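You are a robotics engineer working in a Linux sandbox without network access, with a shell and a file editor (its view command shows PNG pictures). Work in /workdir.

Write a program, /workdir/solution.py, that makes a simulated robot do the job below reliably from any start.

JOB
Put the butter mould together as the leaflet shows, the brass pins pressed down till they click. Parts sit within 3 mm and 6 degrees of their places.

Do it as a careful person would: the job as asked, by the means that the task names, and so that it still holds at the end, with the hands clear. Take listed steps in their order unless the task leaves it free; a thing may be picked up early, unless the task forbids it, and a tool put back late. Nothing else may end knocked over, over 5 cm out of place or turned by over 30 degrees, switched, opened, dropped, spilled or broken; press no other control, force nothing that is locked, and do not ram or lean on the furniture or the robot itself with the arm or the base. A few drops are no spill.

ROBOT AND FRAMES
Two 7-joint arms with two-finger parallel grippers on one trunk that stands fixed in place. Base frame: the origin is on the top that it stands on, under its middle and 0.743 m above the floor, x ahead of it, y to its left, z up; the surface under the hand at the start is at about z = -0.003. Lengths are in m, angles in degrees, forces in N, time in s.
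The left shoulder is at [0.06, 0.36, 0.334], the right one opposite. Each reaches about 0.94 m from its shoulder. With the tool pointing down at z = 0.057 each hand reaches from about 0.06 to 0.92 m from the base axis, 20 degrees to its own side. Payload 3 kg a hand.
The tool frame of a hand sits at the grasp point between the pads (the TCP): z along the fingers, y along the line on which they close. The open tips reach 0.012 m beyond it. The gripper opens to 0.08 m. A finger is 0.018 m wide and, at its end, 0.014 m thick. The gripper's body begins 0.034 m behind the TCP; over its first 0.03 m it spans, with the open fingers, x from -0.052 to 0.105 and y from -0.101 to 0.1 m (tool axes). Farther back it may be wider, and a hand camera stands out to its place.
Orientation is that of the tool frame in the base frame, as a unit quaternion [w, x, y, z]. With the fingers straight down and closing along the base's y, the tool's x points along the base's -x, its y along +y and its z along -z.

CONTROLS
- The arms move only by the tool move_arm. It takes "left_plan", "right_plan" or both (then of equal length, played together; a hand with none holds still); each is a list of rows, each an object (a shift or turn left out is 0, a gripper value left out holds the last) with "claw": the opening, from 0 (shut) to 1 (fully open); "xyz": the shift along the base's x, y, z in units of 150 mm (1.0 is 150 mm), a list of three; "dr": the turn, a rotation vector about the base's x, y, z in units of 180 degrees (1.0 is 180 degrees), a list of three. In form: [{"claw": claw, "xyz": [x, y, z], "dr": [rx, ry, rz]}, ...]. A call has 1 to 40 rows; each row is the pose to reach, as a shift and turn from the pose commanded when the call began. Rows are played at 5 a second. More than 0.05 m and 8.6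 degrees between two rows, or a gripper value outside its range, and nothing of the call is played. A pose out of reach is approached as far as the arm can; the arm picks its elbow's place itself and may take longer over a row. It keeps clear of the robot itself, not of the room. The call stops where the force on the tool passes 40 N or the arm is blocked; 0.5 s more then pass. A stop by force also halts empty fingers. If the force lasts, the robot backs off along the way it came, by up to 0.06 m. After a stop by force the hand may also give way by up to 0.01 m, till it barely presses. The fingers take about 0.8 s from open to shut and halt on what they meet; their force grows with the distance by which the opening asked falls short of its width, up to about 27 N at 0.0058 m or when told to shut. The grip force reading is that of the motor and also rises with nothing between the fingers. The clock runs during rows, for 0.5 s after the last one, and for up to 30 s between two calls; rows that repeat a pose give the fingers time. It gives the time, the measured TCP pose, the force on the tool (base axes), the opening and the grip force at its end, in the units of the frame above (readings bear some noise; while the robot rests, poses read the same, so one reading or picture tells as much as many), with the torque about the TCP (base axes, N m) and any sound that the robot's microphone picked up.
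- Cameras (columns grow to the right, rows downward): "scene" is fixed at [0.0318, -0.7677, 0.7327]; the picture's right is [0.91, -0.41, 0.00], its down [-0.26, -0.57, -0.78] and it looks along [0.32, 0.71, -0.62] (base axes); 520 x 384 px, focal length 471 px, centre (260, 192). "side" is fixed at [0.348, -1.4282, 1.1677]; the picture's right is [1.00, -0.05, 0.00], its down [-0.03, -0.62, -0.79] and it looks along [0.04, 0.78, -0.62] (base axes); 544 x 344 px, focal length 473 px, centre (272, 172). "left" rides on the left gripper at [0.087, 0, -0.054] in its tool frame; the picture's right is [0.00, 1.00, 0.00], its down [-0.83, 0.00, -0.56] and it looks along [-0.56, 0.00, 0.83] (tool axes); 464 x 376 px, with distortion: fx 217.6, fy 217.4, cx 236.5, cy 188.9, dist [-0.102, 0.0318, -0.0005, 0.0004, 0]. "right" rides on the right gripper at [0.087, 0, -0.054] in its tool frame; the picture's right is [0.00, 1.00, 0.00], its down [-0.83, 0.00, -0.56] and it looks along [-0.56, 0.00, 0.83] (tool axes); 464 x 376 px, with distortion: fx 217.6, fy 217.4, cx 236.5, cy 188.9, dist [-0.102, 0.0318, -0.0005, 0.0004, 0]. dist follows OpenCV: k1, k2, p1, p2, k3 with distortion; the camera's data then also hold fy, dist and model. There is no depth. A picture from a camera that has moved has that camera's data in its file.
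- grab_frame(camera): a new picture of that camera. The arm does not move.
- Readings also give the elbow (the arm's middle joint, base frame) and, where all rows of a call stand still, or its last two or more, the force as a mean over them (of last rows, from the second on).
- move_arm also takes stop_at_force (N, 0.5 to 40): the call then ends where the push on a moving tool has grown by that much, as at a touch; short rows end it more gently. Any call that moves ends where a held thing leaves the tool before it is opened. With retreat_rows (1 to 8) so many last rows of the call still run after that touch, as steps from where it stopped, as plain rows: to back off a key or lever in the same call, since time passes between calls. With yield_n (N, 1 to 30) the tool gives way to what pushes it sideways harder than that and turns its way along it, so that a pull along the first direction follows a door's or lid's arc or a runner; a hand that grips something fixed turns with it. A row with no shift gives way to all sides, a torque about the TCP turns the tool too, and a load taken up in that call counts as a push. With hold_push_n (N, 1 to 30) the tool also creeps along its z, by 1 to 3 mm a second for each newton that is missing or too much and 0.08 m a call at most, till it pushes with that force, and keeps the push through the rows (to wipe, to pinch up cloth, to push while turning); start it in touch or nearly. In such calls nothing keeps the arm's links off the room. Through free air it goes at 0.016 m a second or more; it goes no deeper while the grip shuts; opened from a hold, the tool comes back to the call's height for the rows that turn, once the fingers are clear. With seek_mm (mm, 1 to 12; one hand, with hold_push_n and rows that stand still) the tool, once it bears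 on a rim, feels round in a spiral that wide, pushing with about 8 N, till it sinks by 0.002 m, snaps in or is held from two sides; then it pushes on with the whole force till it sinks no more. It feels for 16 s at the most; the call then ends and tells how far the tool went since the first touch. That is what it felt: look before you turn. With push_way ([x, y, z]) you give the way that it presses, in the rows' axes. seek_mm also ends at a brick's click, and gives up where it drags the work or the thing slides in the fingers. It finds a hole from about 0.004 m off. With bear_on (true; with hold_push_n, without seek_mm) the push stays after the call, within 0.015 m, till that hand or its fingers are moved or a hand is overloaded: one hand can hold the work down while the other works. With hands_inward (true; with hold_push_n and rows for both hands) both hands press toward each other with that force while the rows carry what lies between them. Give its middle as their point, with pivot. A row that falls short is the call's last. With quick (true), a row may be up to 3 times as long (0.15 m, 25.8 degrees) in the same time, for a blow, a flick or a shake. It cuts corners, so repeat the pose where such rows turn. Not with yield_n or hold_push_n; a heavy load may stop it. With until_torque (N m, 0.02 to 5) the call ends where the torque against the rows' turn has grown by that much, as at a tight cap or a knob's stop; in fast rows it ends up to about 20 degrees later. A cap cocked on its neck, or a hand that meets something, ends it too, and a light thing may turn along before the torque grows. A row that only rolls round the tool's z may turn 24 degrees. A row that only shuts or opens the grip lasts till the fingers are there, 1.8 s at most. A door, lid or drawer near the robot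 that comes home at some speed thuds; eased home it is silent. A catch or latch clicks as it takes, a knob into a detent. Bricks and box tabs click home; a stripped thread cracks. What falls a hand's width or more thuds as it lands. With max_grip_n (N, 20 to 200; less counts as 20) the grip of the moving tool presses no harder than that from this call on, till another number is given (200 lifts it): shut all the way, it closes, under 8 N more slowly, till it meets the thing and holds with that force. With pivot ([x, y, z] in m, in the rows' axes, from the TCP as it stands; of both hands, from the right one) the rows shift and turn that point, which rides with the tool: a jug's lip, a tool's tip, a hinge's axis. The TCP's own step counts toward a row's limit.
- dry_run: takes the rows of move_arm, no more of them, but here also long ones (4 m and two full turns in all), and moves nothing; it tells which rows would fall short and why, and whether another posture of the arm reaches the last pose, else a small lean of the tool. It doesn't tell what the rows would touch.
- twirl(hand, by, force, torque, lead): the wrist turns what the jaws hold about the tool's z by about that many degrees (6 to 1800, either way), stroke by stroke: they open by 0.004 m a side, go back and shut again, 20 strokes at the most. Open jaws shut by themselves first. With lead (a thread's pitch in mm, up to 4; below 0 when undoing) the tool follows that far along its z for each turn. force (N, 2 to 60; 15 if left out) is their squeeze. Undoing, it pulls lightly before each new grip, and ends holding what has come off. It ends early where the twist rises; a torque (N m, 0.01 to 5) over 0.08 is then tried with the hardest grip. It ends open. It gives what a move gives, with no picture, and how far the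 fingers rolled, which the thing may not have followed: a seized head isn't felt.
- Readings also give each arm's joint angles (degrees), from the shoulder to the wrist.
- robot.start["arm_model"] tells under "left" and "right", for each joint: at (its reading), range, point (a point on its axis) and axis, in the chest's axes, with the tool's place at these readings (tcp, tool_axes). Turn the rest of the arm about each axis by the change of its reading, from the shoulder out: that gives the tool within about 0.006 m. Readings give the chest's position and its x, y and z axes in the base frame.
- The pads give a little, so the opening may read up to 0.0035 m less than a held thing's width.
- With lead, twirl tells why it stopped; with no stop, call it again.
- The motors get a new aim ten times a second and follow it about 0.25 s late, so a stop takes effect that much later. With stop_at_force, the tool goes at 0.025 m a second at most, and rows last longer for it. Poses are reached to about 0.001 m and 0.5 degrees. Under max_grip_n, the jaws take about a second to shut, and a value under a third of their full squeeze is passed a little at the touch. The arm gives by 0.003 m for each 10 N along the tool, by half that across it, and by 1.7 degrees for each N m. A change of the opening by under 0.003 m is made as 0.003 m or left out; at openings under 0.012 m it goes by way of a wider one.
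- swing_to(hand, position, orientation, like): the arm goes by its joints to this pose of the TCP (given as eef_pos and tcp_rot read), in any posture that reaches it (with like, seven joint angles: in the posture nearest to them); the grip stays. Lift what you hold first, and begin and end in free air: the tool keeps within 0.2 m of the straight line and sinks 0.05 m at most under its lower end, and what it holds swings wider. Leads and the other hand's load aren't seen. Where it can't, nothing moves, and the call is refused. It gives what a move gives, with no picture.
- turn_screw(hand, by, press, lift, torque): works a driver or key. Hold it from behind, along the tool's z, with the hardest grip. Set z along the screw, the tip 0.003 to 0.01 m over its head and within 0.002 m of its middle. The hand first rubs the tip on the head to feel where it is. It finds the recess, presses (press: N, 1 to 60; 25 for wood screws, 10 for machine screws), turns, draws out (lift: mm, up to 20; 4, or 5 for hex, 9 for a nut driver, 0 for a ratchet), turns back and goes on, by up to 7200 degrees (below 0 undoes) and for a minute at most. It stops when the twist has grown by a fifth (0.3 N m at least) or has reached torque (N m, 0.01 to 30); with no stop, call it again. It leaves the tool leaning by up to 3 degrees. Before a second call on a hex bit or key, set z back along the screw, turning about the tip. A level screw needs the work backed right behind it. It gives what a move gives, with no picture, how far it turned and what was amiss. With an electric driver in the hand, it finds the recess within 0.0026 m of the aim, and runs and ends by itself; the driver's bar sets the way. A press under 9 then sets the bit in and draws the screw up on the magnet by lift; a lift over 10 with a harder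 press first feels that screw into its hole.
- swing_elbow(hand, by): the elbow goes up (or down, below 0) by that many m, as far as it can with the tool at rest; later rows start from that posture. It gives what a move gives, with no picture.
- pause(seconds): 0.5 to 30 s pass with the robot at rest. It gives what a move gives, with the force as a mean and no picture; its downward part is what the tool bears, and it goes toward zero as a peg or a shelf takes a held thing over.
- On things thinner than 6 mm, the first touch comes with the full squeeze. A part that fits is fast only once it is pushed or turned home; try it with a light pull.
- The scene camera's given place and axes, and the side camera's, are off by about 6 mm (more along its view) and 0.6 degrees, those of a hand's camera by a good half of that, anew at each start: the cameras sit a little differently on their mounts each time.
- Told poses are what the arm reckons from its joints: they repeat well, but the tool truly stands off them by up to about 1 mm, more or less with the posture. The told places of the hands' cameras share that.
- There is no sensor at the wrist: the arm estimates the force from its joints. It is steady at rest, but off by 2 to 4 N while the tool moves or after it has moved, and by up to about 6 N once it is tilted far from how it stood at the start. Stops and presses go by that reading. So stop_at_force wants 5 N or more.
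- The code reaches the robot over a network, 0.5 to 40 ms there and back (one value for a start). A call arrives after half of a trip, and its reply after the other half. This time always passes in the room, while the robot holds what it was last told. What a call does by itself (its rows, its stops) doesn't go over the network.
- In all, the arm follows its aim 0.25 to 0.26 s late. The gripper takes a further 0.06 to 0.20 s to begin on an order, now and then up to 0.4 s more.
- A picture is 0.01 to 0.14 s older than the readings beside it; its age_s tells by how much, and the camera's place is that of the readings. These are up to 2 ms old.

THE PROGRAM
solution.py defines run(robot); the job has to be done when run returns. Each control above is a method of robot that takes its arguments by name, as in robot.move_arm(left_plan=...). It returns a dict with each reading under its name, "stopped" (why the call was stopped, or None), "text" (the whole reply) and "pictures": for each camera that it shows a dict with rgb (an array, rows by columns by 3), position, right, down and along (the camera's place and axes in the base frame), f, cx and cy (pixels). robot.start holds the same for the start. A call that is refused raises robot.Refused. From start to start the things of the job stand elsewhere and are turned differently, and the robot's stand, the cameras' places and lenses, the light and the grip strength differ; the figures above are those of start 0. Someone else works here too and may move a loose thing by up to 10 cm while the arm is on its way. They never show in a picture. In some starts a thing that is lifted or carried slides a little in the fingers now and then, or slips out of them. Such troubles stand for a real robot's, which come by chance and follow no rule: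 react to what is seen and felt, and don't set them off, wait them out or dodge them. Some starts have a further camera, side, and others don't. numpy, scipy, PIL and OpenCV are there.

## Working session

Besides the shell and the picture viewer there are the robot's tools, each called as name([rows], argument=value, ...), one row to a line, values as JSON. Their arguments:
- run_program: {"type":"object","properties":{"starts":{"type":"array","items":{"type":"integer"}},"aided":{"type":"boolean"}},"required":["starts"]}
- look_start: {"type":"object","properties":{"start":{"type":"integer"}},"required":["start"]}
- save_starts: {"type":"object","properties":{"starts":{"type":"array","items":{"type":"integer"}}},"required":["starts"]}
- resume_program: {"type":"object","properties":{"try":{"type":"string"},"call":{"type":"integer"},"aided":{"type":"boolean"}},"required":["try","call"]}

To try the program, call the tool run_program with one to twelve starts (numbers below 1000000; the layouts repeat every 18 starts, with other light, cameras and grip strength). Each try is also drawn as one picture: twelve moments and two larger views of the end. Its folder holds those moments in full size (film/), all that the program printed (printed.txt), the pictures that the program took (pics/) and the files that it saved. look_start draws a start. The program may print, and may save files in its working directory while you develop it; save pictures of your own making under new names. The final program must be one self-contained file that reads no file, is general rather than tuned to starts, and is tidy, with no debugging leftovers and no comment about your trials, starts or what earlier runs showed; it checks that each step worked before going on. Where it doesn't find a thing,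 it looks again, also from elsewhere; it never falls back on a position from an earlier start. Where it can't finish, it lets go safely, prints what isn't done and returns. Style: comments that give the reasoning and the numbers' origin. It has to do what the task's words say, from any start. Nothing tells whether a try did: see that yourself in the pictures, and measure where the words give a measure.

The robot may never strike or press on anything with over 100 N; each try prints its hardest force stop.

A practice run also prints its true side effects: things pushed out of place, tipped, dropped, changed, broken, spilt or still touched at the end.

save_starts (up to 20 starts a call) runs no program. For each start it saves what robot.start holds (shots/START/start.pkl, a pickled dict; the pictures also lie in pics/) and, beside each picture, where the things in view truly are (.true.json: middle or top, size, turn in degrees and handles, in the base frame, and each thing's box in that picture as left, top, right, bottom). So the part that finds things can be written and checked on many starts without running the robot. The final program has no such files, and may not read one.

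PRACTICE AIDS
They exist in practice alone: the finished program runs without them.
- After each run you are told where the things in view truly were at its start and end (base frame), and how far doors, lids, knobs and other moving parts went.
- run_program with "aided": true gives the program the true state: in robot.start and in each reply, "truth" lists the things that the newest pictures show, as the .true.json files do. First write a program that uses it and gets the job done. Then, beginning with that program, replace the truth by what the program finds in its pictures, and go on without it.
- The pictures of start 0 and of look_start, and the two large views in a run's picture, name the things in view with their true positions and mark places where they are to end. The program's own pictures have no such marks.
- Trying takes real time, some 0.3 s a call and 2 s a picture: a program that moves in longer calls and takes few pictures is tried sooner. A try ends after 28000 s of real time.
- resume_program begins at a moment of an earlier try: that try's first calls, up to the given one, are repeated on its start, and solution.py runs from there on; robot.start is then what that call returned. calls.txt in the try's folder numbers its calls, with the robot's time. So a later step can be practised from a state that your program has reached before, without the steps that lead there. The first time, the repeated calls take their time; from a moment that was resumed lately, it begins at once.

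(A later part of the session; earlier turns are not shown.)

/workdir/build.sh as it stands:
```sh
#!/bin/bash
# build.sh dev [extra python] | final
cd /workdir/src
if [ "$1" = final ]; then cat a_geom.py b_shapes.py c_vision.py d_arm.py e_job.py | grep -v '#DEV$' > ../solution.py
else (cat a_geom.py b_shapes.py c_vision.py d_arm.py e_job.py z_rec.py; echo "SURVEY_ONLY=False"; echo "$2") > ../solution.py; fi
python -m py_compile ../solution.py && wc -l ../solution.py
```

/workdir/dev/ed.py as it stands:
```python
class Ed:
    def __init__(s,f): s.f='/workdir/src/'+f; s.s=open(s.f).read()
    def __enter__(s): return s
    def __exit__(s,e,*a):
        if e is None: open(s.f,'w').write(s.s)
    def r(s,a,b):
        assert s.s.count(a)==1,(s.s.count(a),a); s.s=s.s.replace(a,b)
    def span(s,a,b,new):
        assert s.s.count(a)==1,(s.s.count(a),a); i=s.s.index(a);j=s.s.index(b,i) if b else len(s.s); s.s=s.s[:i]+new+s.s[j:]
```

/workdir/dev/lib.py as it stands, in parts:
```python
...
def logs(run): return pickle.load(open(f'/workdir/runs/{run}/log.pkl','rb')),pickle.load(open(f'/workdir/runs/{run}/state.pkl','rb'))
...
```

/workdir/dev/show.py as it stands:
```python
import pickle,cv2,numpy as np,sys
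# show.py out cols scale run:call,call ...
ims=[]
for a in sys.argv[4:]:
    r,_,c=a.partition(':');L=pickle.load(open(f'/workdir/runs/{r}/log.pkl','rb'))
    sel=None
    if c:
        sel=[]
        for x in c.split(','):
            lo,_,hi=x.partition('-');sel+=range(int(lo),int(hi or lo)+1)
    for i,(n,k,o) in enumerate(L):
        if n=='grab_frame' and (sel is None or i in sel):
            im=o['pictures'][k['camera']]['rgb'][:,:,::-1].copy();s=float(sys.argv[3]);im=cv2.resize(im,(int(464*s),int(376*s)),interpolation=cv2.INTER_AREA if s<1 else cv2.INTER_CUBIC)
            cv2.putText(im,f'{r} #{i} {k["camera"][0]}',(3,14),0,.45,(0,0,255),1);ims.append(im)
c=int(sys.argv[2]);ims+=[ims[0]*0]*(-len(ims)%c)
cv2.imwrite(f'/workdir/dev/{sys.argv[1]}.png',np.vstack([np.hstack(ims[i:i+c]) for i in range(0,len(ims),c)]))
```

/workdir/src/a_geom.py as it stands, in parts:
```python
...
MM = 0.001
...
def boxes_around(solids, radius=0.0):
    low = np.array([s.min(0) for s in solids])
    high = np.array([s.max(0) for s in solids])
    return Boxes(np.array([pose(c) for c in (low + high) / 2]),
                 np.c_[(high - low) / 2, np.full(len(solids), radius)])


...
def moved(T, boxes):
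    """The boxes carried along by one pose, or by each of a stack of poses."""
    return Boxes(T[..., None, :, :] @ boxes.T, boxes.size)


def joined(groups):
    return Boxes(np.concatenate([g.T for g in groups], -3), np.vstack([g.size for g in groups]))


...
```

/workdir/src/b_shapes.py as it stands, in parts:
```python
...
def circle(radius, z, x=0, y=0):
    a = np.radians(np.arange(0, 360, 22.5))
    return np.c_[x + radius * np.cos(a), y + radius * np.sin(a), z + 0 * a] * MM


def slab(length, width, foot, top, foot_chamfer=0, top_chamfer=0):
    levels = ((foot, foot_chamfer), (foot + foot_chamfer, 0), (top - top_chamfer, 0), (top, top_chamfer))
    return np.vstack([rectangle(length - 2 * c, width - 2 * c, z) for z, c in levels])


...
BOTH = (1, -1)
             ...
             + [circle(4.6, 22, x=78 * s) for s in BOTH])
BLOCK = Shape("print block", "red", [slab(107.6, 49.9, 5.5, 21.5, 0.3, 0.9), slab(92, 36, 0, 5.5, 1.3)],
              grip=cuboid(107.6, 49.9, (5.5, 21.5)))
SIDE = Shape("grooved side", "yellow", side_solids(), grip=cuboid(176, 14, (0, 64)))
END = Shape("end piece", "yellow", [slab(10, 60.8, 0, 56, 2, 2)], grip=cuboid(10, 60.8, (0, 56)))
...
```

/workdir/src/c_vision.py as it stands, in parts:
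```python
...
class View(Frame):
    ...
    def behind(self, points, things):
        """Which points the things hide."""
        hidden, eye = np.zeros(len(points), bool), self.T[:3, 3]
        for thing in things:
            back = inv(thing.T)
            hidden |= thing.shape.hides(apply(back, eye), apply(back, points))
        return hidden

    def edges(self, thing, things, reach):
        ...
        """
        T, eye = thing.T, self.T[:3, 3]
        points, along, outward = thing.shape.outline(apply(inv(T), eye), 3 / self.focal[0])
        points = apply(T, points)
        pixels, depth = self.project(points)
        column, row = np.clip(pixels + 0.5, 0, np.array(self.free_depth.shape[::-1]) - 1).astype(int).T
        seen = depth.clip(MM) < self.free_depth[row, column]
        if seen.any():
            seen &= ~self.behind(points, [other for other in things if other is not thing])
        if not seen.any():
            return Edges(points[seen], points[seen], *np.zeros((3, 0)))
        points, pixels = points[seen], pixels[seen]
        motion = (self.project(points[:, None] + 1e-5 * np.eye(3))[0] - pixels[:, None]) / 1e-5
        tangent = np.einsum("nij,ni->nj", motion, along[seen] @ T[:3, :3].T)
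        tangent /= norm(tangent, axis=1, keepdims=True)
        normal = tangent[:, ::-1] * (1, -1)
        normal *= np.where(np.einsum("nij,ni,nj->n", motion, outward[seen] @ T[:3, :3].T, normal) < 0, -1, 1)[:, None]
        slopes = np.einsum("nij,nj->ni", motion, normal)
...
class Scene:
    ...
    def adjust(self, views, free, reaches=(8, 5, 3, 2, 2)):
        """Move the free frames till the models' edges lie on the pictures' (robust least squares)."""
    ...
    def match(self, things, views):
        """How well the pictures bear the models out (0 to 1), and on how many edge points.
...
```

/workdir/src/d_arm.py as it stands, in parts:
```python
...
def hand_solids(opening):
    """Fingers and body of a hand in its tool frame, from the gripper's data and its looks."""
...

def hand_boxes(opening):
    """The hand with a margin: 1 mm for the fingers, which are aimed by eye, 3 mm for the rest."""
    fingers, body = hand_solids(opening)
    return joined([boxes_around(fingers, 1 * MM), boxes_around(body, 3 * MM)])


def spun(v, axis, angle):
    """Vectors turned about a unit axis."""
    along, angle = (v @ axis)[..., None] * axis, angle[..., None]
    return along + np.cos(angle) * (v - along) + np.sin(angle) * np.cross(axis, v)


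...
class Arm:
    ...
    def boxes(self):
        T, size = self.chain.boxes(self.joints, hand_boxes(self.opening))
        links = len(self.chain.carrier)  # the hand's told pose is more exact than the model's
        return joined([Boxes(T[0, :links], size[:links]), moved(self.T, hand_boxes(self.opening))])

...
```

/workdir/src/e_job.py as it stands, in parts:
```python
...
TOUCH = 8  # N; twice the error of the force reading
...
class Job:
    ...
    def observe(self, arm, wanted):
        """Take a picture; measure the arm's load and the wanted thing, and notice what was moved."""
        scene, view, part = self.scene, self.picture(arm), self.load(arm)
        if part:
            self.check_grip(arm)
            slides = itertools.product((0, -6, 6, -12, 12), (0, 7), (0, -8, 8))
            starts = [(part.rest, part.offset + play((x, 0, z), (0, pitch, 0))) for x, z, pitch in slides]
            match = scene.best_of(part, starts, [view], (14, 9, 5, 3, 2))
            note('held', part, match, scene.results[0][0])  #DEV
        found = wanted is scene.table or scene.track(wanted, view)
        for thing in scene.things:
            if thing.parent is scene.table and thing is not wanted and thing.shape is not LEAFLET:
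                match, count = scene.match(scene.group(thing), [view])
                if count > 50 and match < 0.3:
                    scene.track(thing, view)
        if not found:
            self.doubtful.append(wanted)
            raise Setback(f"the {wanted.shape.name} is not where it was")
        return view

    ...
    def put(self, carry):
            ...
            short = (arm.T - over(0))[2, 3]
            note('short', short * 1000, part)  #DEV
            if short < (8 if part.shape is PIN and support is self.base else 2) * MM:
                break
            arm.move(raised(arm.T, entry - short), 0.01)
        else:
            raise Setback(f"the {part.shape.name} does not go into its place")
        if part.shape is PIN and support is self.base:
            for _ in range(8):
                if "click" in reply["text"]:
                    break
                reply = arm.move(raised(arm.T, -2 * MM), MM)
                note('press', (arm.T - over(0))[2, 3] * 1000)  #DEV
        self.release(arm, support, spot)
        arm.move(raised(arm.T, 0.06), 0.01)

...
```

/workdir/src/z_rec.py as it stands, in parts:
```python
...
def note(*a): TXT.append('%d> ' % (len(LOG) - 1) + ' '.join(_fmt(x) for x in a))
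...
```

View /workdir/dev/a.png

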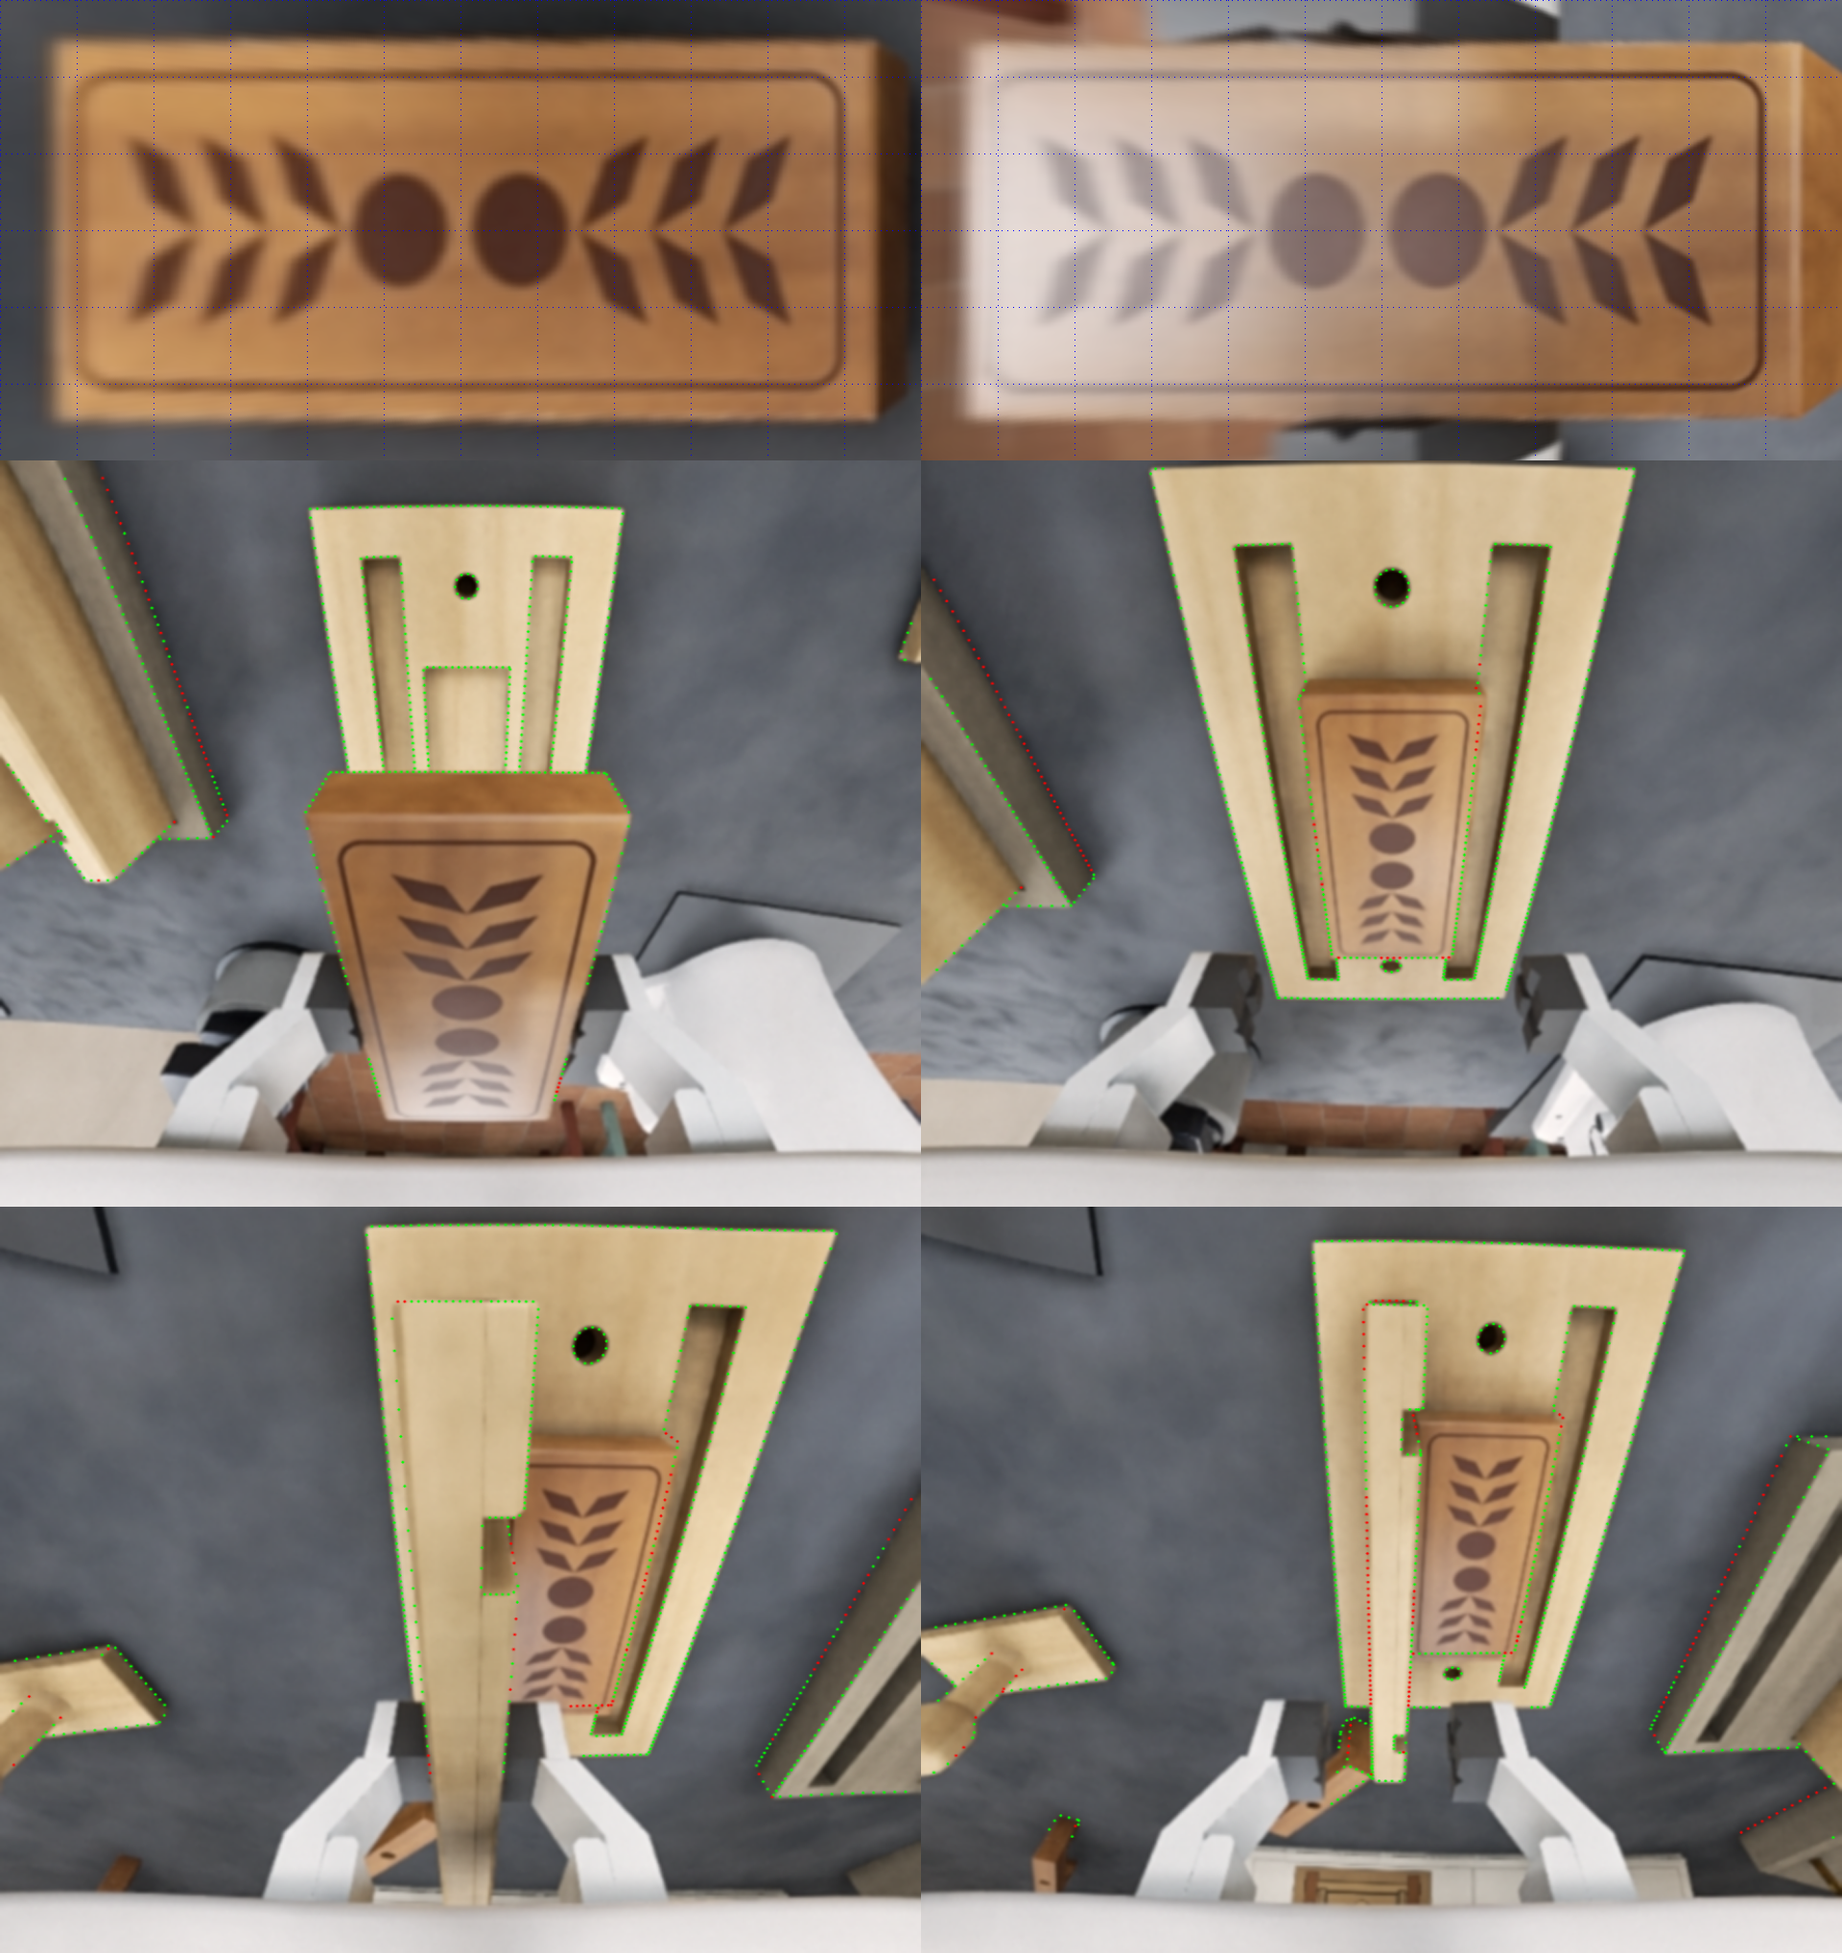

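```bash
cd /workdir/dev; python - <<'E'
from ed import Ed
with Ed('b_shapes.py') as e:
    e.r('''slab(92, 36, 0, 5.5, 1.3)],
''','''slab(92, 36, 0, 5.5, 1.3)],
              [circle(6.1, 21.5, x=7.7 * s) * (1, 1.2, 1) for s in BOTH],  # the carving's two ovals
''')
with Ed('c_vision.py') as e:
    e.r('''            seen &= ~self.behind(points, [other for other in things if other is not thing])
''','''            nearer = points + (eye - points) * 2 * MM / depth[:, None]  # an edge that rests on something shows
            seen &= ~self.behind(nearer, [other for other in things if other is not thing])
''')
with Ed('d_arm.py') as e:
    e.span("def hand_boxes(opening):","def spun(",'''def hand_boxes(opening, margin=MM):
    """The hand, with a margin round the fingers, which are aimed by eye, and thrice that round the rest."""
    fingers, body = hand_solids(opening)
    return joined([boxes_around(fingers, margin), boxes_around(body, 3 * margin)])


''')
    e.r("moved(self.T, hand_boxes(self.opening))","moved(self.T, hand_boxes(self.opening, 0))")
with Ed('e_job.py') as e:
    e.r('''            slides = itertools.product((0, -6, 6, -12, 12), (0, 7), (0, -8, 8))
''','''            scene.adjust([view], [part], (5, 3, 2, 2))
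            steady, offset = scene.match([part], [view])[0], part.offset
            slides = itertools.product((0, -5, 5, -10, 10), (0, 6), (0, -7, 7))
''')
    e.r('''[view], (14, 9, 5, 3, 2))
            note('held', part, match, scene.results[0][0])  #DEV
''','''[view], (10, 7, 4, 3, 2))
            if match < steady + 0.03:
                part.offset = offset
            note('held', part, match, steady)  #DEV
''')
    e.r('''for _ in range(8):
                if "click" in reply["text"]:''','''for _ in range(12):
                if "snap" in reply["text"]:''')
E
cd ..; ./build.sh dev
```

```text
1367 ../solution.py
```

run_program(starts=[1,2,3,4,6,8], aided=true)

```text
start 1: the program ran to its end; ended at 458 s after 269 calls; force stops 0; side effects: none; picture: runs/011_start1/film.png
truly, at the start (base frame, m): butter mould base middle [0.272, -0.162, 0.009], turned 34.0 degrees; carved print block middle [0.485, -0.529, 0.009], turned -115.0 degrees; grooved side middle [0.242, 0.054, 0.038], turned 32.0 degrees; end piece middle [0.184, 0.24, 0.042], turned -69.0 degrees; wooden yoke middle [0.489, -0.399, 0.016], turned -17.0 degrees; grooved side middle [0.277, -0.002, 0.038], turned 32.0 degrees; end piece middle [0.204, 0.188, 0.042], turned -69.0 degrees; wooden yoke middle [0.444, -0.118, 0.016], turned 27.0 degrees; butter presser middle [0.447, -0.267, 0.038], turned 57.0 degrees; brass pin middle [0.268, 0.272, 0.057], turned -69.0 degrees; brass pin middle [0.288, 0.22, 0.057], turned -69.0 degrees; leaflet middle [0.582, -0.016, 0.131], turned -58.0 degrees; long drainer middle [0.26, 0.026, 0.008], turned -58.0 degrees; short drainer middle [0.231, 0.228, 0.013], turned -69.0 degrees
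truly, at the end (base frame, m): butter mould base middle [0.272, -0.162, 0.009], turned 33.0 degrees; carved print block middle [0.272, -0.162, 0.025], turned -147.0 degrees; grooved side middle [0.29, -0.191, 0.044], turned 33.0 degrees; end piece middle [0.184, 0.24, 0.042], turned -69.0 degrees; wooden yoke middle [0.489, -0.399, 0.016], turned -17.0 degrees; grooved side middle [0.254, -0.135, 0.044], turned -147.0 degrees; end piece middle [0.322, -0.13, 0.048], turned 33.0 degrees; wooden yoke middle [0.444, -0.118, 0.016], turned 27.0 degrees; butter presser middle [0.447, -0.267, 0.038], turned 57.0 degrees; brass pin middle [0.268, 0.272, 0.057], turned -69.0 degrees; brass pin middle [0.288, 0.22, 0.057], turned -69.0 degrees; short drainer middle [0.231, 0.228, 0.013], turned -69.0 degrees; long drainer middle [0.26, 0.026, 0.008], turned -58.0 degrees
end piece: the fingers met something on the way to the end piece
end piece: the fingers met something on the way to the end piece
end piece: the fingers met something on the way to the end piece
end piece: the fingers met something on the way to the end piece
end piece: the fingers met something on the way to the end piece
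end piece: the fingers met something on the way to the end piece
end piece: the fingers met something on the way to the end piece
end piece: the fingers met something on the way to the end piece
not done: end piece
cpu 156 calls 270 pics 52

start 2: the program ran to its end; ended at 805 s after 513 calls; force stops 0; side effects: bm peg is still touched; picture: runs/011_start2/film.png
truly, at the start (base frame, m): butter mould base middle [0.38, -0.051, 0.003], turned -139.0 degrees; carved print block middle [0.292, -0.275, 0.003], turned -103.0 degrees; grooved side middle [0.358, 0.171, 0.032], turned 6.0 degrees; end piece middle [0.351, 0.348, 0.036], turned -91.0 degrees; wooden yoke middle [0.45, -0.507, 0.01], turned -48.0 degrees; grooved side middle [0.365, 0.105, 0.032], turned 6.0 degrees; end piece middle [0.35, 0.292, 0.036], turned -91.0 degrees; wooden yoke middle [0.514, -0.253, 0.01], turned 92.0 degrees; butter presser middle [0.401, -0.305, 0.032], turned -87.0 degrees; brass pin middle [0.441, 0.347, 0.051], turned -91.0 degrees; brass pin middle [0.44, 0.291, 0.051], turned -91.0 degrees; leaflet middle [0.612, 0.041, 0.125], turned -85.0 degrees; short drainer middle [0.391, 0.32, 0.007], turned -91.0 degrees; long drainer middle [0.362, 0.138, 0.002], turned -84.0 degrees
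truly, at the end (base frame, m): butter mould base middle [0.38, -0.051, 0.003], turned -139.0 degrees; carved print block middle [0.38, -0.052, 0.02], turned -139.0 degrees; grooved side middle [0.402, -0.077, 0.038], turned 41.0 degrees; end piece middle [0.334, -0.092, 0.043], turned 41.0 degrees; wooden yoke middle [0.439, -0.001, 0.069], turned -139.0 degrees; grooved side middle [0.359, -0.027, 0.039], turned -139.0 degrees; end piece middle [0.427, -0.013, 0.042], turned -139.0 degrees; wooden yoke middle [0.322, -0.104, 0.069], turned -139.0 degrees; butter presser middle [0.401, -0.305, 0.032], turned -87.0 degrees; brass pin middle [0.32, -0.102, 0.17], turned 35.0 degrees; brass pin middle [0.322, -0.103, 0.053], turned -20.0 degrees; long drainer middle [0.362, 0.138, 0.002], turned -84.0 degrees; leaflet middle [0.612, 0.041, 0.125], turned -85.0 degrees
brass pin: the brass pin does not go into its place
brass pin: the brass pin does not go into its place
brass pin: the brass pin does not go into its place
brass pin: the brass pin does not go into its place
brass pin: the brass pin does not go into its place
brass pin: the brass pin does not go into its place
brass pin: the brass pin does not go into its place
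brass pin: the brass pin does not go into its place
not done: brass pin
cpu 235 calls 514 pics 95

start 3: the program ran to its end; ended at 172 s after 122 calls; force stops 0; side effects: bm side is still touched; picture: runs/011_start3/film.png
truly, at the start (base frame, m): butter mould base middle [0.275, 0.206, 0.001], turned -63.0 degrees; carved print block middle [0.389, -0.039, 0.001], turned 164.0 degrees; grooved side middle [0.379, 0.454, 0.03], turned -8.0 degrees; end piece middle [0.475, 0.591, 0.034], turned -81.0 degrees; wooden yoke middle [0.312, -0.152, 0.008], turned -107.0 degrees; grooved side middle [0.369, 0.388, 0.03], turned -8.0 degrees; end piece middle [0.483, 0.536, 0.034], turned -81.0 degrees; wooden yoke middle [0.427, 0.071, 0.008], turned -37.0 degrees; butter presser middle [0.473, 0.231, 0.03], turned -137.0 degrees; brass pin middle [0.563, 0.605, 0.049], turned -81.0 degrees; brass pin middle [0.572, 0.55, 0.049], turned -81.0 degrees; leaflet middle [0.68, 0.162, 0.123], turned -97.0 degrees; short drainer middle [0.518, 0.57, 0.005], turned -81.0 degrees; long drainer middle [0.374, 0.421, 0.0], turned -98.0 degrees
truly, at the end (base frame, m): butter mould base middle [0.275, 0.207, 0.001], turned -63.0 degrees; carved print block middle [0.275, 0.207, 0.018], turned 117.0 degrees; grooved side middle [0.378, 0.453, 0.168], turned -8.0 degrees; end piece middle [0.475, 0.591, 0.034], turned -81.0 degrees; wooden yoke middle [0.312, -0.152, 0.008], turned -107.0 degrees; grooved side middle [0.245, 0.192, 0.036], turned -63.0 degrees; end piece middle [0.483, 0.536, 0.034], turned -81.0 degrees; wooden yoke middle [0.427, 0.071, 0.008], turned -37.0 degrees; butter presser middle [0.473, 0.231, 0.03], turned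 -137.0 degrees; brass pin middle [0.563, 0.605, 0.049], turned -81.0 degrees; brass pin middle [0.572, 0.55, 0.049], turned -81.0 degrees; long drainer middle [0.374, 0.421, 0.0], turned -98.0 degrees; short drainer middle [0.518, 0.57, 0.005], turned -81.0 degrees; leaflet middle [0.68, 0.162, 0.123], turned -97.0 degrees
grooved side: it found no way there; nothing moved
grooved side: it found no way there; nothing moved
grooved side: it found no way there; nothing moved
grooved side: it found no way there; nothing moved
grooved side: it found no way there; nothing moved
grooved side: it found no way there; nothing moved
grooved side: it found no way there; nothing moved
grooved side: it found no way there; nothing moved
not done: grooved side
cpu 36 calls 123 pics 25

start 4: the program ran to its end; ended at 566 s after 374 calls; force stops 0; side effects: none; picture: runs/011_start4/film.png
truly, at the start (base frame, m): butter mould base middle [0.359, 0.209, 0.004], turned -96.0 degrees; carved print block middle [0.289, 0.011, 0.004], turned -70.0 degrees; grooved side middle [0.435, 0.429, 0.033], turned -1.0 degrees; end piece middle [0.344, 0.62, 0.037], turned -121.0 degrees; wooden yoke middle [0.46, -0.153, 0.011], turned 52.0 degrees; grooved side middle [0.435, 0.363, 0.033], turned -1.0 degrees; end piece middle [0.315, 0.572, 0.037], turned -121.0 degrees; wooden yoke middle [0.439, -0.004, 0.011], turned 66.0 degrees; butter presser middle [0.478, 0.15, 0.033], turned 71.0 degrees; brass pin middle [0.421, 0.574, 0.052], turned -121.0 degrees; brass pin middle [0.392, 0.526, 0.052], turned -121.0 degrees; leaflet middle [0.659, 0.152, 0.126], turned -94.0 degrees; long drainer middle [0.435, 0.396, 0.003], turned -91.0 degrees; short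 drainer middle [0.363, 0.576, 0.008], turned -121.0 degrees
truly, at the end (base frame, m): butter mould base middle [0.359, 0.21, 0.004], turned -96.0 degrees; carved print block middle [0.359, 0.21, 0.02], turned -96.0 degrees; grooved side middle [0.326, 0.214, 0.039], turned -96.0 degrees; end piece middle [0.353, 0.15, 0.043], turned 84.0 degrees; wooden yoke middle [0.351, 0.132, 0.069], turned -96.0 degrees; grooved side middle [0.392, 0.207, 0.039], turned 84.0 degrees; end piece middle [0.366, 0.27, 0.043], turned -96.0 degrees; wooden yoke middle [0.368, 0.287, 0.069], turned -96.0 degrees; butter presser middle [0.359, 0.21, 0.071], turned 84.0 degrees; brass pin middle [0.35, 0.132, 0.054], turned 23.0 degrees; brass pin middle [0.368, 0.287, 0.055], turned -156.0 degrees; long drainer middle [0.435, 0.396, 0.003], turned -91.0 degrees; leaflet middle [0.659, 0.152, 0.126], turned -94.0 degrees; short drainer middle [0.363, 0.576, 0.008], turned -121.0 degrees
survey: the long drainer was not found
done
cpu 88 calls 375 pics 76

start 6: the program ran to its end; ended at 539 s after 354 calls; force stops 2, the hardest at 43 N; side effects: bm presser is still touched; picture: runs/011_start6/film.png
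truly, at the start (base frame, m): butter mould base middle [0.233, -0.232, 0.004], turned 7.0 degrees; carved print block middle [0.283, -0.395, 0.003], turned -165.0 degrees; grooved side middle [0.353, 0.048, 0.033], turned -3.0 degrees; end piece middle [0.181, 0.18, 0.037], turned -83.0 degrees; wooden yoke middle [0.481, -0.243, 0.011], turned 136.0 degrees; grooved side middle [0.35, -0.018, 0.033], turned -3.0 degrees; end piece middle [0.188, 0.125, 0.037], turned -83.0 degrees; wooden yoke middle [0.404, -0.485, 0.011], turned 95.0 degrees; butter presser middle [0.398, -0.11, 0.033], turned 20.0 degrees; brass pin middle [0.27, 0.191, 0.051], turned -83.0 degrees; brass pin middle [0.277, 0.136, 0.051], turned -83.0 degrees; long drainer middle [0.351, 0.015, 0.003], turned -93.0 degrees; leaflet middle [0.64, -0.189, 0.125], turned -77.0 degrees; short drainer middle [0.224, 0.157, 0.008], turned -83.0 degrees
truly, at the end (base frame, m): butter mould base middle [0.234, -0.232, 0.004], turned 6.0 degrees; carved print block middle [0.234, -0.232, 0.02], turned -174.0 degrees; grooved side middle [0.23, -0.199, 0.039], turned -174.0 degrees; end piece middle [0.294, -0.226, 0.043], turned -174.0 degrees; wooden yoke middle [0.312, -0.225, 0.069], turned 6.0 degrees; grooved side middle [0.237, -0.265, 0.039], turned 6.0 degrees; end piece middle [0.173, -0.238, 0.043], turned 6.0 degrees; wooden yoke middle [0.156, -0.239, 0.069], turned -174.0 degrees; butter presser middle [0.397, -0.11, 0.164], turned 20.0 degrees; brass pin middle [0.156, -0.239, 0.057], turned -54.0 degrees; brass pin middle [0.312, -0.225, 0.053], turned -114.0 degrees; long drainer middle [0.351, 0.016, 0.003], turned -93.0 degrees; leaflet middle [0.64, -0.189, 0.125], turned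 -77.0 degrees; short drainer middle [0.224, 0.158, 0.008], turned -83.0 degrees
brass pin: it found no way there; nothing moved
presser: it found no way there; nothing moved
presser: it found no way there; nothing moved
presser: it found no way there; nothing moved
presser: it found no way there; nothing moved
presser: it found no way there; nothing moved
presser: it found no way there; nothing moved
presser: it found no way there; nothing moved
presser: it found no way there; nothing moved
not done: presser
cpu 91 calls 355 pics 60

start 8: the program ran to its end; ended at 230 s after 154 calls; force stops 0; side effects: none; picture: runs/011_start8/film.png
truly, at the start (base frame, m): butter mould base middle [0.294, -0.203, 0.002], turned -146.0 degrees; carved print block middle [0.345, -0.345, 0.002], turned -61.0 degrees; grooved side middle [0.19, 0.024, 0.031], turned 26.0 degrees; end piece middle [0.112, 0.181, 0.035], turned -54.0 degrees; wooden yoke middle [0.509, -0.236, 0.009], turned -130.0 degrees; grooved side middle [0.219, -0.035, 0.031], turned 26.0 degrees; end piece middle [0.145, 0.135, 0.035], turned -54.0 degrees; wooden yoke middle [0.642, -0.39, 0.009], turned 11.0 degrees; butter presser middle [0.399, -0.062, 0.031], turned -79.0 degrees; brass pin middle [0.184, 0.234, 0.05], turned -54.0 degrees; brass pin middle [0.218, 0.189, 0.05], turned -54.0 degrees; leaflet middle [0.532, 0.068, 0.124], turned -57.0 degrees; long drainer middle [0.204, -0.005, 0.001], turned -64.0 degrees; short drainer middle [0.161, 0.182, 0.006], turned -54.0 degrees
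truly, at the end (base frame, m): butter mould base middle [0.294, -0.203, 0.002], turned -146.0 degrees; carved print block middle [0.294, -0.204, 0.019], turned -146.0 degrees; grooved side middle [0.276, -0.176, 0.037], turned -146.0 degrees; end piece middle [0.112, 0.18, 0.035], turned -54.0 degrees; wooden yoke middle [0.509, -0.236, 0.009], turned -130.0 degrees; grooved side middle [0.313, -0.231, 0.037], turned 34.0 degrees; end piece middle [0.344, -0.17, 0.041], turned 34.0 degrees; wooden yoke middle [0.642, -0.39, 0.009], turned 11.0 degrees; butter presser middle [0.399, -0.062, 0.031], turned -79.0 degrees; brass pin middle [0.184, 0.234, 0.05], turned -54.0 degrees; brass pin middle [0.218, 0.189, 0.05], turned -54.0 degrees; long drainer middle [0.204, -0.005, 0.001], turned -64.0 degrees; leaflet middle [0.532, 0.068, 0.124], turned -57.0 degrees; short drainer middle [0.161, 0.182, 0.006], turned -54.0 degrees
end piece: no way to bring a end piece to its seat
end piece: no way to bring a end piece to its seat
end piece: no way to bring a end piece to its seat
end piece: no way to bring a end piece to its seat
end piece: no way to bring a end piece to its seat
end piece: no way to bring a end piece to its seat
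end piece: no way to bring a end piece to its seat
end piece: no way to bring a end piece to its seat
not done: end piece
cpu 155 calls 155 pics 33
```

```bash
cd /workdir; cat > n.sh <<'E'
#!/bin/bash
# n.sh run from to : notes between two calls
awk -v a=$2 -v b=$3 '{n=$1; gsub(/[#>]/,"",n); if(n+0>=a && n+0<=b) print}' /workdir/runs/$1/notes.txt | sed -E 's/stopped in row ([0-9]+) \([a-z]+ hand\): the force on the tool changed.*/TOUCH/' | cut -c1-${4:-200}
E
chmod +x n.sh; for s in 1 2 3 4 6 8; do echo == $s; grep -E 'SETBACK' runs/011_start$s/notes.txt | head -2; done; grep -E 'plan|SETB' runs/011_start1/notes.txt | sed -n 4,7p; grep -E 'discover' runs/011_start4/notes.txt | head -7; grep -E 'REFUSED|40 N|passed|blocked' runs/011_start6/notes.txt | head -5 | cut -c1-300
```

```text
== 1
184> SETBACK the fingers met something on the way to the end piece
196> SETBACK the fingers met something on the way to the end piece
== 2
317> SETBACK the brass pin does not go into its place
345> SETBACK the brass pin does not go into its place
== 3
114> SETBACK it found no way there; nothing moved
116> SETBACK it found no way there; nothing moved
== 4
== 6
258> SETBACK it found no way there; nothing moved
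339> SETBACK it found no way there; nothing moved
== 8
154> SETBACK no way to bring a end piece to its seat
154> SETBACK no way to bring a end piece to its seat
143> plan right <end off[-0.3 0.1 0.1 -0.1 -0.1 -0] err[-0.4 -0.3 0.4 0.2 0]> 0.56 [-0 0 -0.044 -0 0 -1.571] False [0.06 0 0.022]
173> plan right <end off[-0.2 0 0.3 -0.2 -0.3 0.2] err[-0.1 0 0.2 0.3 0]> 8.37 [-0 0.01 -0.046 0.192 0.192 -1.562] True [0.3 0.27 0]
184> SETBACK the fingers met something on the way to the end piece
185> plan right <end off[-0.1 0.2 -0.1 -0.1 0 0.2] err[0.1 -0.1 0.1 0.2 0]> 8.38 [-0 0.01 -0.046 0.192 0.192 -1.562] True [0.3 0.27 0]
15> discover <leaflet off[8 8.1 -1.6 0.1 -0.1 4.1] err[-24.3 0.8 5.2 0.1 0]> 0.43 [0.43 0.06 0.11 0.02 0.03 0.18 0.03 0.12]
29> discover <base off[-4.3 2.2 -5.7 0 0 0.2] err[-8.6 -0.8 1.3 -0.3 0]> 0.95 [0.95 0.24 0.41 0.62 0.34 0.63 0.17 0.17]
43> discover <long off[-2.8 -0.1 -0.6 0 0 0.1] err[-1.7 -3.3 2.9 0.6 0]> 0.44 [0.39 0.44 0.24 0.22 0.18 0.07 0 0.28]
58> discover <leaflet off[-3.7 75.1 -1 0 -0 -13.1] err[-22 1.6 2.3 -0 0]> 0.47 [0.07 0.29 0.06 0.07 0.04 0.11 0.47 0.47]
72> discover <base off[0.9 5.5 -2.5 0 0 -0.2] err[0.7 0.1 0.9 -0.2 0]> 0.95 [0.95 0.25 0.59 0.42 0.38 0.61 0.21 0.18]
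87> discover <long off[0.6 -0.4 -0 -0 -0 -0.5] err[-0.6 0.4 1.1 0.5 0]> 0.69 [0.53 0.69 0.24 0.21 0.17 0.1 0 0.09]
87> discover <short off[-0.4 6.5 0 0 -0 -0.8] err[-1.1 0.8 1.2 0.2 0]> 0.72 [0.72 0.5 0.17 0.19 0.12 0.12 0.18 0.14]
258> REFUSED swing_to it found no way there; nothing moved
  #311 move r 490.30 [158.2 -235.3 99.8] [42 11 16 157 -9 76 -179] [-1.1 3.3 2.2] 19.10 stopped in row 2 (right hand): the force on the tool passed its limit at 43 N (the readings are from after the stop); the commanded pose is now the measured one stops so far: 1, the hardest at 43 N | stopped in r
  #316 move r 495.70 [158.5 -234.9 99.6] [42 12 16 156 -9 76 -178] [-2 2.5 2.5] 19.10 stopped in row 3 (right hand): the force on the tool passed its limit at 43 N (the readings are from after the stop); the commanded pose is now the measured one stops so far: 2, the hardest at 43 N | stopped in row
339> REFUSED swing_to it found no way there; nothing moved
342> REFUSED swing_to it found no way there; nothing moved
```

```bash
cd /workdir; ./n.sh 011_start1 174 184; echo; grep -E 'plan' runs/011_start2/notes.txt | sed -n 8,9p; ./n.sh 011_start2 265 282|grep -v track; echo;  ./n.sh 011_start6 300 318|grep -v track; echo; ./n.sh 011_start3 112 114;  ./n.sh 011_start6 337 339; ./n.sh 011_start6 256 258; cd dev; python - <<'E'
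from lib import *
for r,i in(('011_start3',114),('011_start6',258),('011_start6',339)):
    L,S=logs(r);k=L[i][1];print(np.round(k['position'],3),np.round(k['like']))
print(L[0][2]['arm_model']['left']['range'])
E
python show.py a 3 1 011_start1:177,181 011_start6:303,321
```

```text
  #174 swin l 278.00 [385.2 417.3 550] [-10 -38 -0 122 -0 96 0] [-0.5 -0.1 -1.9] 30.00   
  #175 swin r 282.40 [193.3 244.2 180.7] [26 44 58 102 -27 63 71] [0.5 -0.3 0.3] 25.90   
177> track <short off[-2.1 7.3 -0.5 0.2 -0 2.7] err[0.6 0 -0 0.2 0]> 0.85 224
177> aim <end off[-0 -0.2 -0.6 0.2 0.2 0.1] err[-0.1 -0.3 -0.5 0.2 0]> 0.89 51
  #178 move r 284.30 [193.4 244.1 180.8] [26 43 58 102 -27 63 71] [0.4 -0.2 0.4] 25.90   
  #179 move r 285.90 [193.1 243.6 113.8] [29 48 52 104 -31 56 72] [-1.1 0.5 2.3] 25.90  right hand out of reach, approached as far as the arm can: row 5 (row 5: the arm would meet the robot's body; sh
181> track <short off[-2.4 7.4 -0.3 0 0 2.4] err[0.3 0 0.2 -0.1 0]> 0.82 263
181> aim <end off[-0.1 0.2 -0.1 -0.1 0 0.2] err[0.1 -0.1 0.1 0.2 0]> 0.87 72
  #182 move r 287.80 [193.3 243.4 113.9] [29 48 52 104 -31 56 72] [-1.1 0.5 2.3] 25.90   
  #183 move r 288.50 [193.3 243.4 113.9] [29 48 52 104 -31 56 72] [-1.1 0.5 2.3] 25.90  right hand out of reach, approached as far as the arm can: row 1 (row 1: the arm would meet the robot's body; sh
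  #184 move r 289.20 [193.3 243.4 113.9] [29 48 52 104 -31 56 72] [-1.1 0.5 2.3] 25.90  right hand out of reach, approached as far as the arm can: row 1 (row 1: the arm would meet the robot's body; sh
184> SETBACK the fingers met something on the way to the end piece

241> plan left <brass off[0.1 -0.1 0.3 -0 0.1 -0] err[0.4 0.1 0.5 0.3 0]> 0.01 [-0 0 -0.1 0 0 1.571] False [-0.078 0 0.008]
276> plan left <brass off[-0.1 -0.2 0.1 -0.1 0.2 -0] err[-0.2 0.6 0.1 0.3 0]> 0.02 [-0 0 -0.1 0 0 1.571] False [0.078 0 0.008]
  #265 move l 409.10 [321 -103 105.3] [57 19 4 131 -2 30 -47] [-0.8 1 -0.5] 19.90 TOUCH
265> short 5.60 <brass off[0 -0.3 -0.6 -0.2 -0.5 -0.2] err[-0.4 -0 0.7 0.4 1]>
  #266 move l 410.20 [320.8 -103.1 105.3] [57 19 4 131 -3 30 -47] [0.1 0.2 5.4] 19.90   
266> press 5.60
  #267 move l 411.30 [321 -103.5 105.3] [57 20 4 130 -3 31 -47] [-1.3 2 9.7] 19.90   
267> press 5.60
  #268 move l 412.40 [320.7 -103.7 105.1] [57 20 4 131 -3 30 -47] [-1.2 -0.2 11] 19.90   
268> press 5.40
  #269 move l 413.60 [321 -104 104.1] [57 20 4 131 -3 30 -47] [-2.5 1.3 14.8] 19.90   
269> press 4.40
  #270 move l 414.70 [321 -104 102] [57 20 4 131 -3 30 -47] [-1 0.7 13.9] 19.90   
270> press 2.30
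  #271 move l 415.80 [320.8 -104 100.3] [57 20 4 131 -3 30 -47] [0.1 1.2 16] 19.90  heard: snap 
271> press 0.60
  #272 move l 417.50 [320.7 -104 100.2] [57 20 4 131 -3 30 -47] [-0.2 0.2 1.8] 35.90   
  #273 move l 419.40 [320.4 -102.9 154] [56 13 5 131 -2 37 -48] [-0.7 -1.3 1.1] 35.90   
275> seat <brass off[0 0 0 0 0 0] err[117.7 102.3 -0.2 0.8 1]> 0.00
  #276 move l 424.30 [320.2 -102.8 192.6] [56 9 5 130 -1 42 -48] [-0.6 0.6 0] 35.90   
276> plan left <brass off[-0.1 -0.2 0.1 -0.1 0.2 -0] err[-0.2 0.6 0.1 0.3 0]> 0.02 [-0 0 -0.1 0 0 1.571] False [0.078 0 0.008]
  #277 swin l 432.60 [441.1 347.3 218.2] [4 -18 -2 157 -1 41 -178] [0.6 -0.7 -0.6] 35.90   
279> aim <brass off[-0.1 0 -0.4 -0.2 -0.1 0.1] err[0.1 0.9 -0.6 0.4 0]> 0.70 35
  #280 move l 434.50 [441.1 347.3 218.2] [4 -18 -2 157 -1 41 -178] [0.6 -0.8 -0.6] 35.90   
  #281 move l 436.00 [441.8 348 147.6] [4 -7 -3 159 -1 28 -179] [-0.6 0.7 1.4] 35.90   

  #300 move r 473.50 [157.2 -238.6 187.2] [43 -8 16 159 -4 91 -185] [-1.4 2.3 -1.5] 19.10   
302> held <brass off[-0.9 0.1 -0.2 0 -0.7 0.1] err[-0.6 -2.2 0.2 0.6 0]> 0.66 0.65
  #303 move r 476.40 [156.3 -236.1 187.3] [43 -8 17 159 -4 91 -185] [-0.7 0.7 -1.7] 19.00   
  #304 move r 477.10 [157.2 -236.7 188.1] [43 -8 17 159 -4 91 -186] [-0.7 1.9 -0.8] 19.00   
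  #305 move r 484.00 [157.6 -236.3 100.4] [42 10 16 158 -9 75 -179] [-0.5 2.7 -4.2] 19.10 TOUCH
305> short 4.70 <brass off[-0.9 0.1 -0.2 0 -0.7 0.1] err[-1.1 -1.1 0.3 -0.3 0]>
  #306 move r 485.10 [157.7 -236.2 100.3] [42 10 16 158 -9 75 -179] [-0.8 3 4.2] 19.10   
306> press 4.60
  #307 move r 486.20 [157.9 -235.9 100.1] [42 10 16 158 -9 75 -179] [-1.5 2.5 12.8] 19.10   
307> press 4.40
  #308 move r 487.30 [157.9 -235.8 99.8] [42 11 16 157 -9 75 -179] [-1.9 1.7 21.9] 19.10   
308> press 4.10
  #309 move r 488.40 [158 -235.7 99.6] [42 11 16 157 -9 76 -179] [-2.4 0.7 31.9] 19.10   
309> press 3.90
  #310 move r 489.50 [158 -235.6 99.4] [42 11 16 157 -9 76 -179] [-2.4 0.6 35.2] 19.10   
310> press 3.70
  #311 move r 490.30 [158.2 -235.3 99.8] [42 11 16 157 -9 76 -179] [-1.1 3.3 2.2] 19.10 stopped in row 2 (right hand): the force on the tool passed its limit at 43 N (the readings are from after the s
311> press 4.10
  #312 move r 491.40 [158.3 -235.3 99.8] [42 11 16 157 -9 76 -179] [-1.9 2.6 10] 19.00  stops so far: 1, the hardest at 43 N 
312> press 4.10
  #313 move r 492.50 [158.3 -235.3 99.7] [42 11 16 157 -9 76 -179] [-2.4 3.6 18.7] 19.00  stops so far: 1, the hardest at 43 N 
313> press 4.00
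  #314 move r 493.60 [158.3 -235.2 99.4] [42 12 16 157 -9 76 -179] [-3 2.6 27.5] 19.10  stops so far: 1, the hardest at 43 N 
314> press 3.70
  #315 move r 494.70 [158.4 -235.2 99.3] [42 12 16 157 -9 76 -178] [-3.8 2.7 36.8] 19.10  stops so far: 1, the hardest at 43 N 
315> press 3.60
  #316 move r 495.70 [158.5 -234.9 99.6] [42 12 16 156 -9 76 -178] [-2 2.5 2.5] 19.10 stopped in row 3 (right hand): the force on the tool passed its limit at 43 N (the readings are from after the sto
316> press 3.90
  #317 move r 496.80 [158.2 -234.7 99.5] [42 12 16 156 -9 76 -178] [-2.5 1.7 10.8] 19.10  stops so far: 2, the hardest at 43 N 
317> press 3.80
  #318 move r 498.70 [158.2 -234.8 99.5] [42 12 16 156 -9 76 -178] [-1.9 1.2 -0.5] 35.00  stops so far: 2, the hardest at 43 N 

  #112 move l 155.00 [379.8 451.9 84.4] [41 4 -50 160 129 14 36] [-0.9 -1.3 -1.6] 14.00   
  #113 move l 156.90 [379.3 451.4 174.7] [51 -28 -57 161 117 -18 41] [-1.4 -1.3 -0.7] 14.00   
114> REFUSED swing_to it found no way there; nothing moved
114> SETBACK it found no way there; nothing moved
  #337 move l 528.80 [397.4 -110 180.3] [53 17 2 121 -1 43 -106] [-2.9 -3.1 -0.8] 28.60  stops so far: 2, the hardest at 43 N 
  #338 swin r 529.50 [-105.3 -645.2 550] [-116 -38 -3 122 -2 96 2] [0 1 -0.4] 35.00  stops so far: 2, the hardest at 43 N 
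339> REFUSED swing_to it found no way there; nothing moved
339> SETBACK it found no way there; nothing moved
  #256 move l 387.90 [276.6 136.2 220.6] [22 -26 23 159 16 60 -172] [-0.6 -0.7 -1.3] 19.20   
  #257 swin r 388.70 [334.9 -835.7 449.8] [-52 -3 -8 104 -0 78 0] [1.3 0.4 -0.2] 33.50   OFF [-60 -2 0 104 0 78 -0]
258> REFUSED swing_to it found no way there; nothing moved
258> SETBACK it found no way there; nothing moved
258> plan left <brass off[0 0 0 0 0 0] err[-0.7 0.1 -1.2 0.2 0]> 0.04 [-0 0 -0.102 0.256 -0.148 2.082] False [-0.078 0 0.008]
[0.42 0.36 0.3 ] [ -1. -22.  -9. 146.  19.  72.  48.]
[ 0.156 -0.24   0.222] [ 77.  13.   4. 124.  -0.  29.  -3.]
[ 0.233 -0.233  0.218] [ 73.  19.   1. 111.  -0.  50.  80.]
[[-164.0, 164.0], [-99.0, 99.0], [-164.0, 164.0], [6.0, 174.0], [-164.0, 164.0], [-33.0, 179.0], [-209.0, 119.0]]
```

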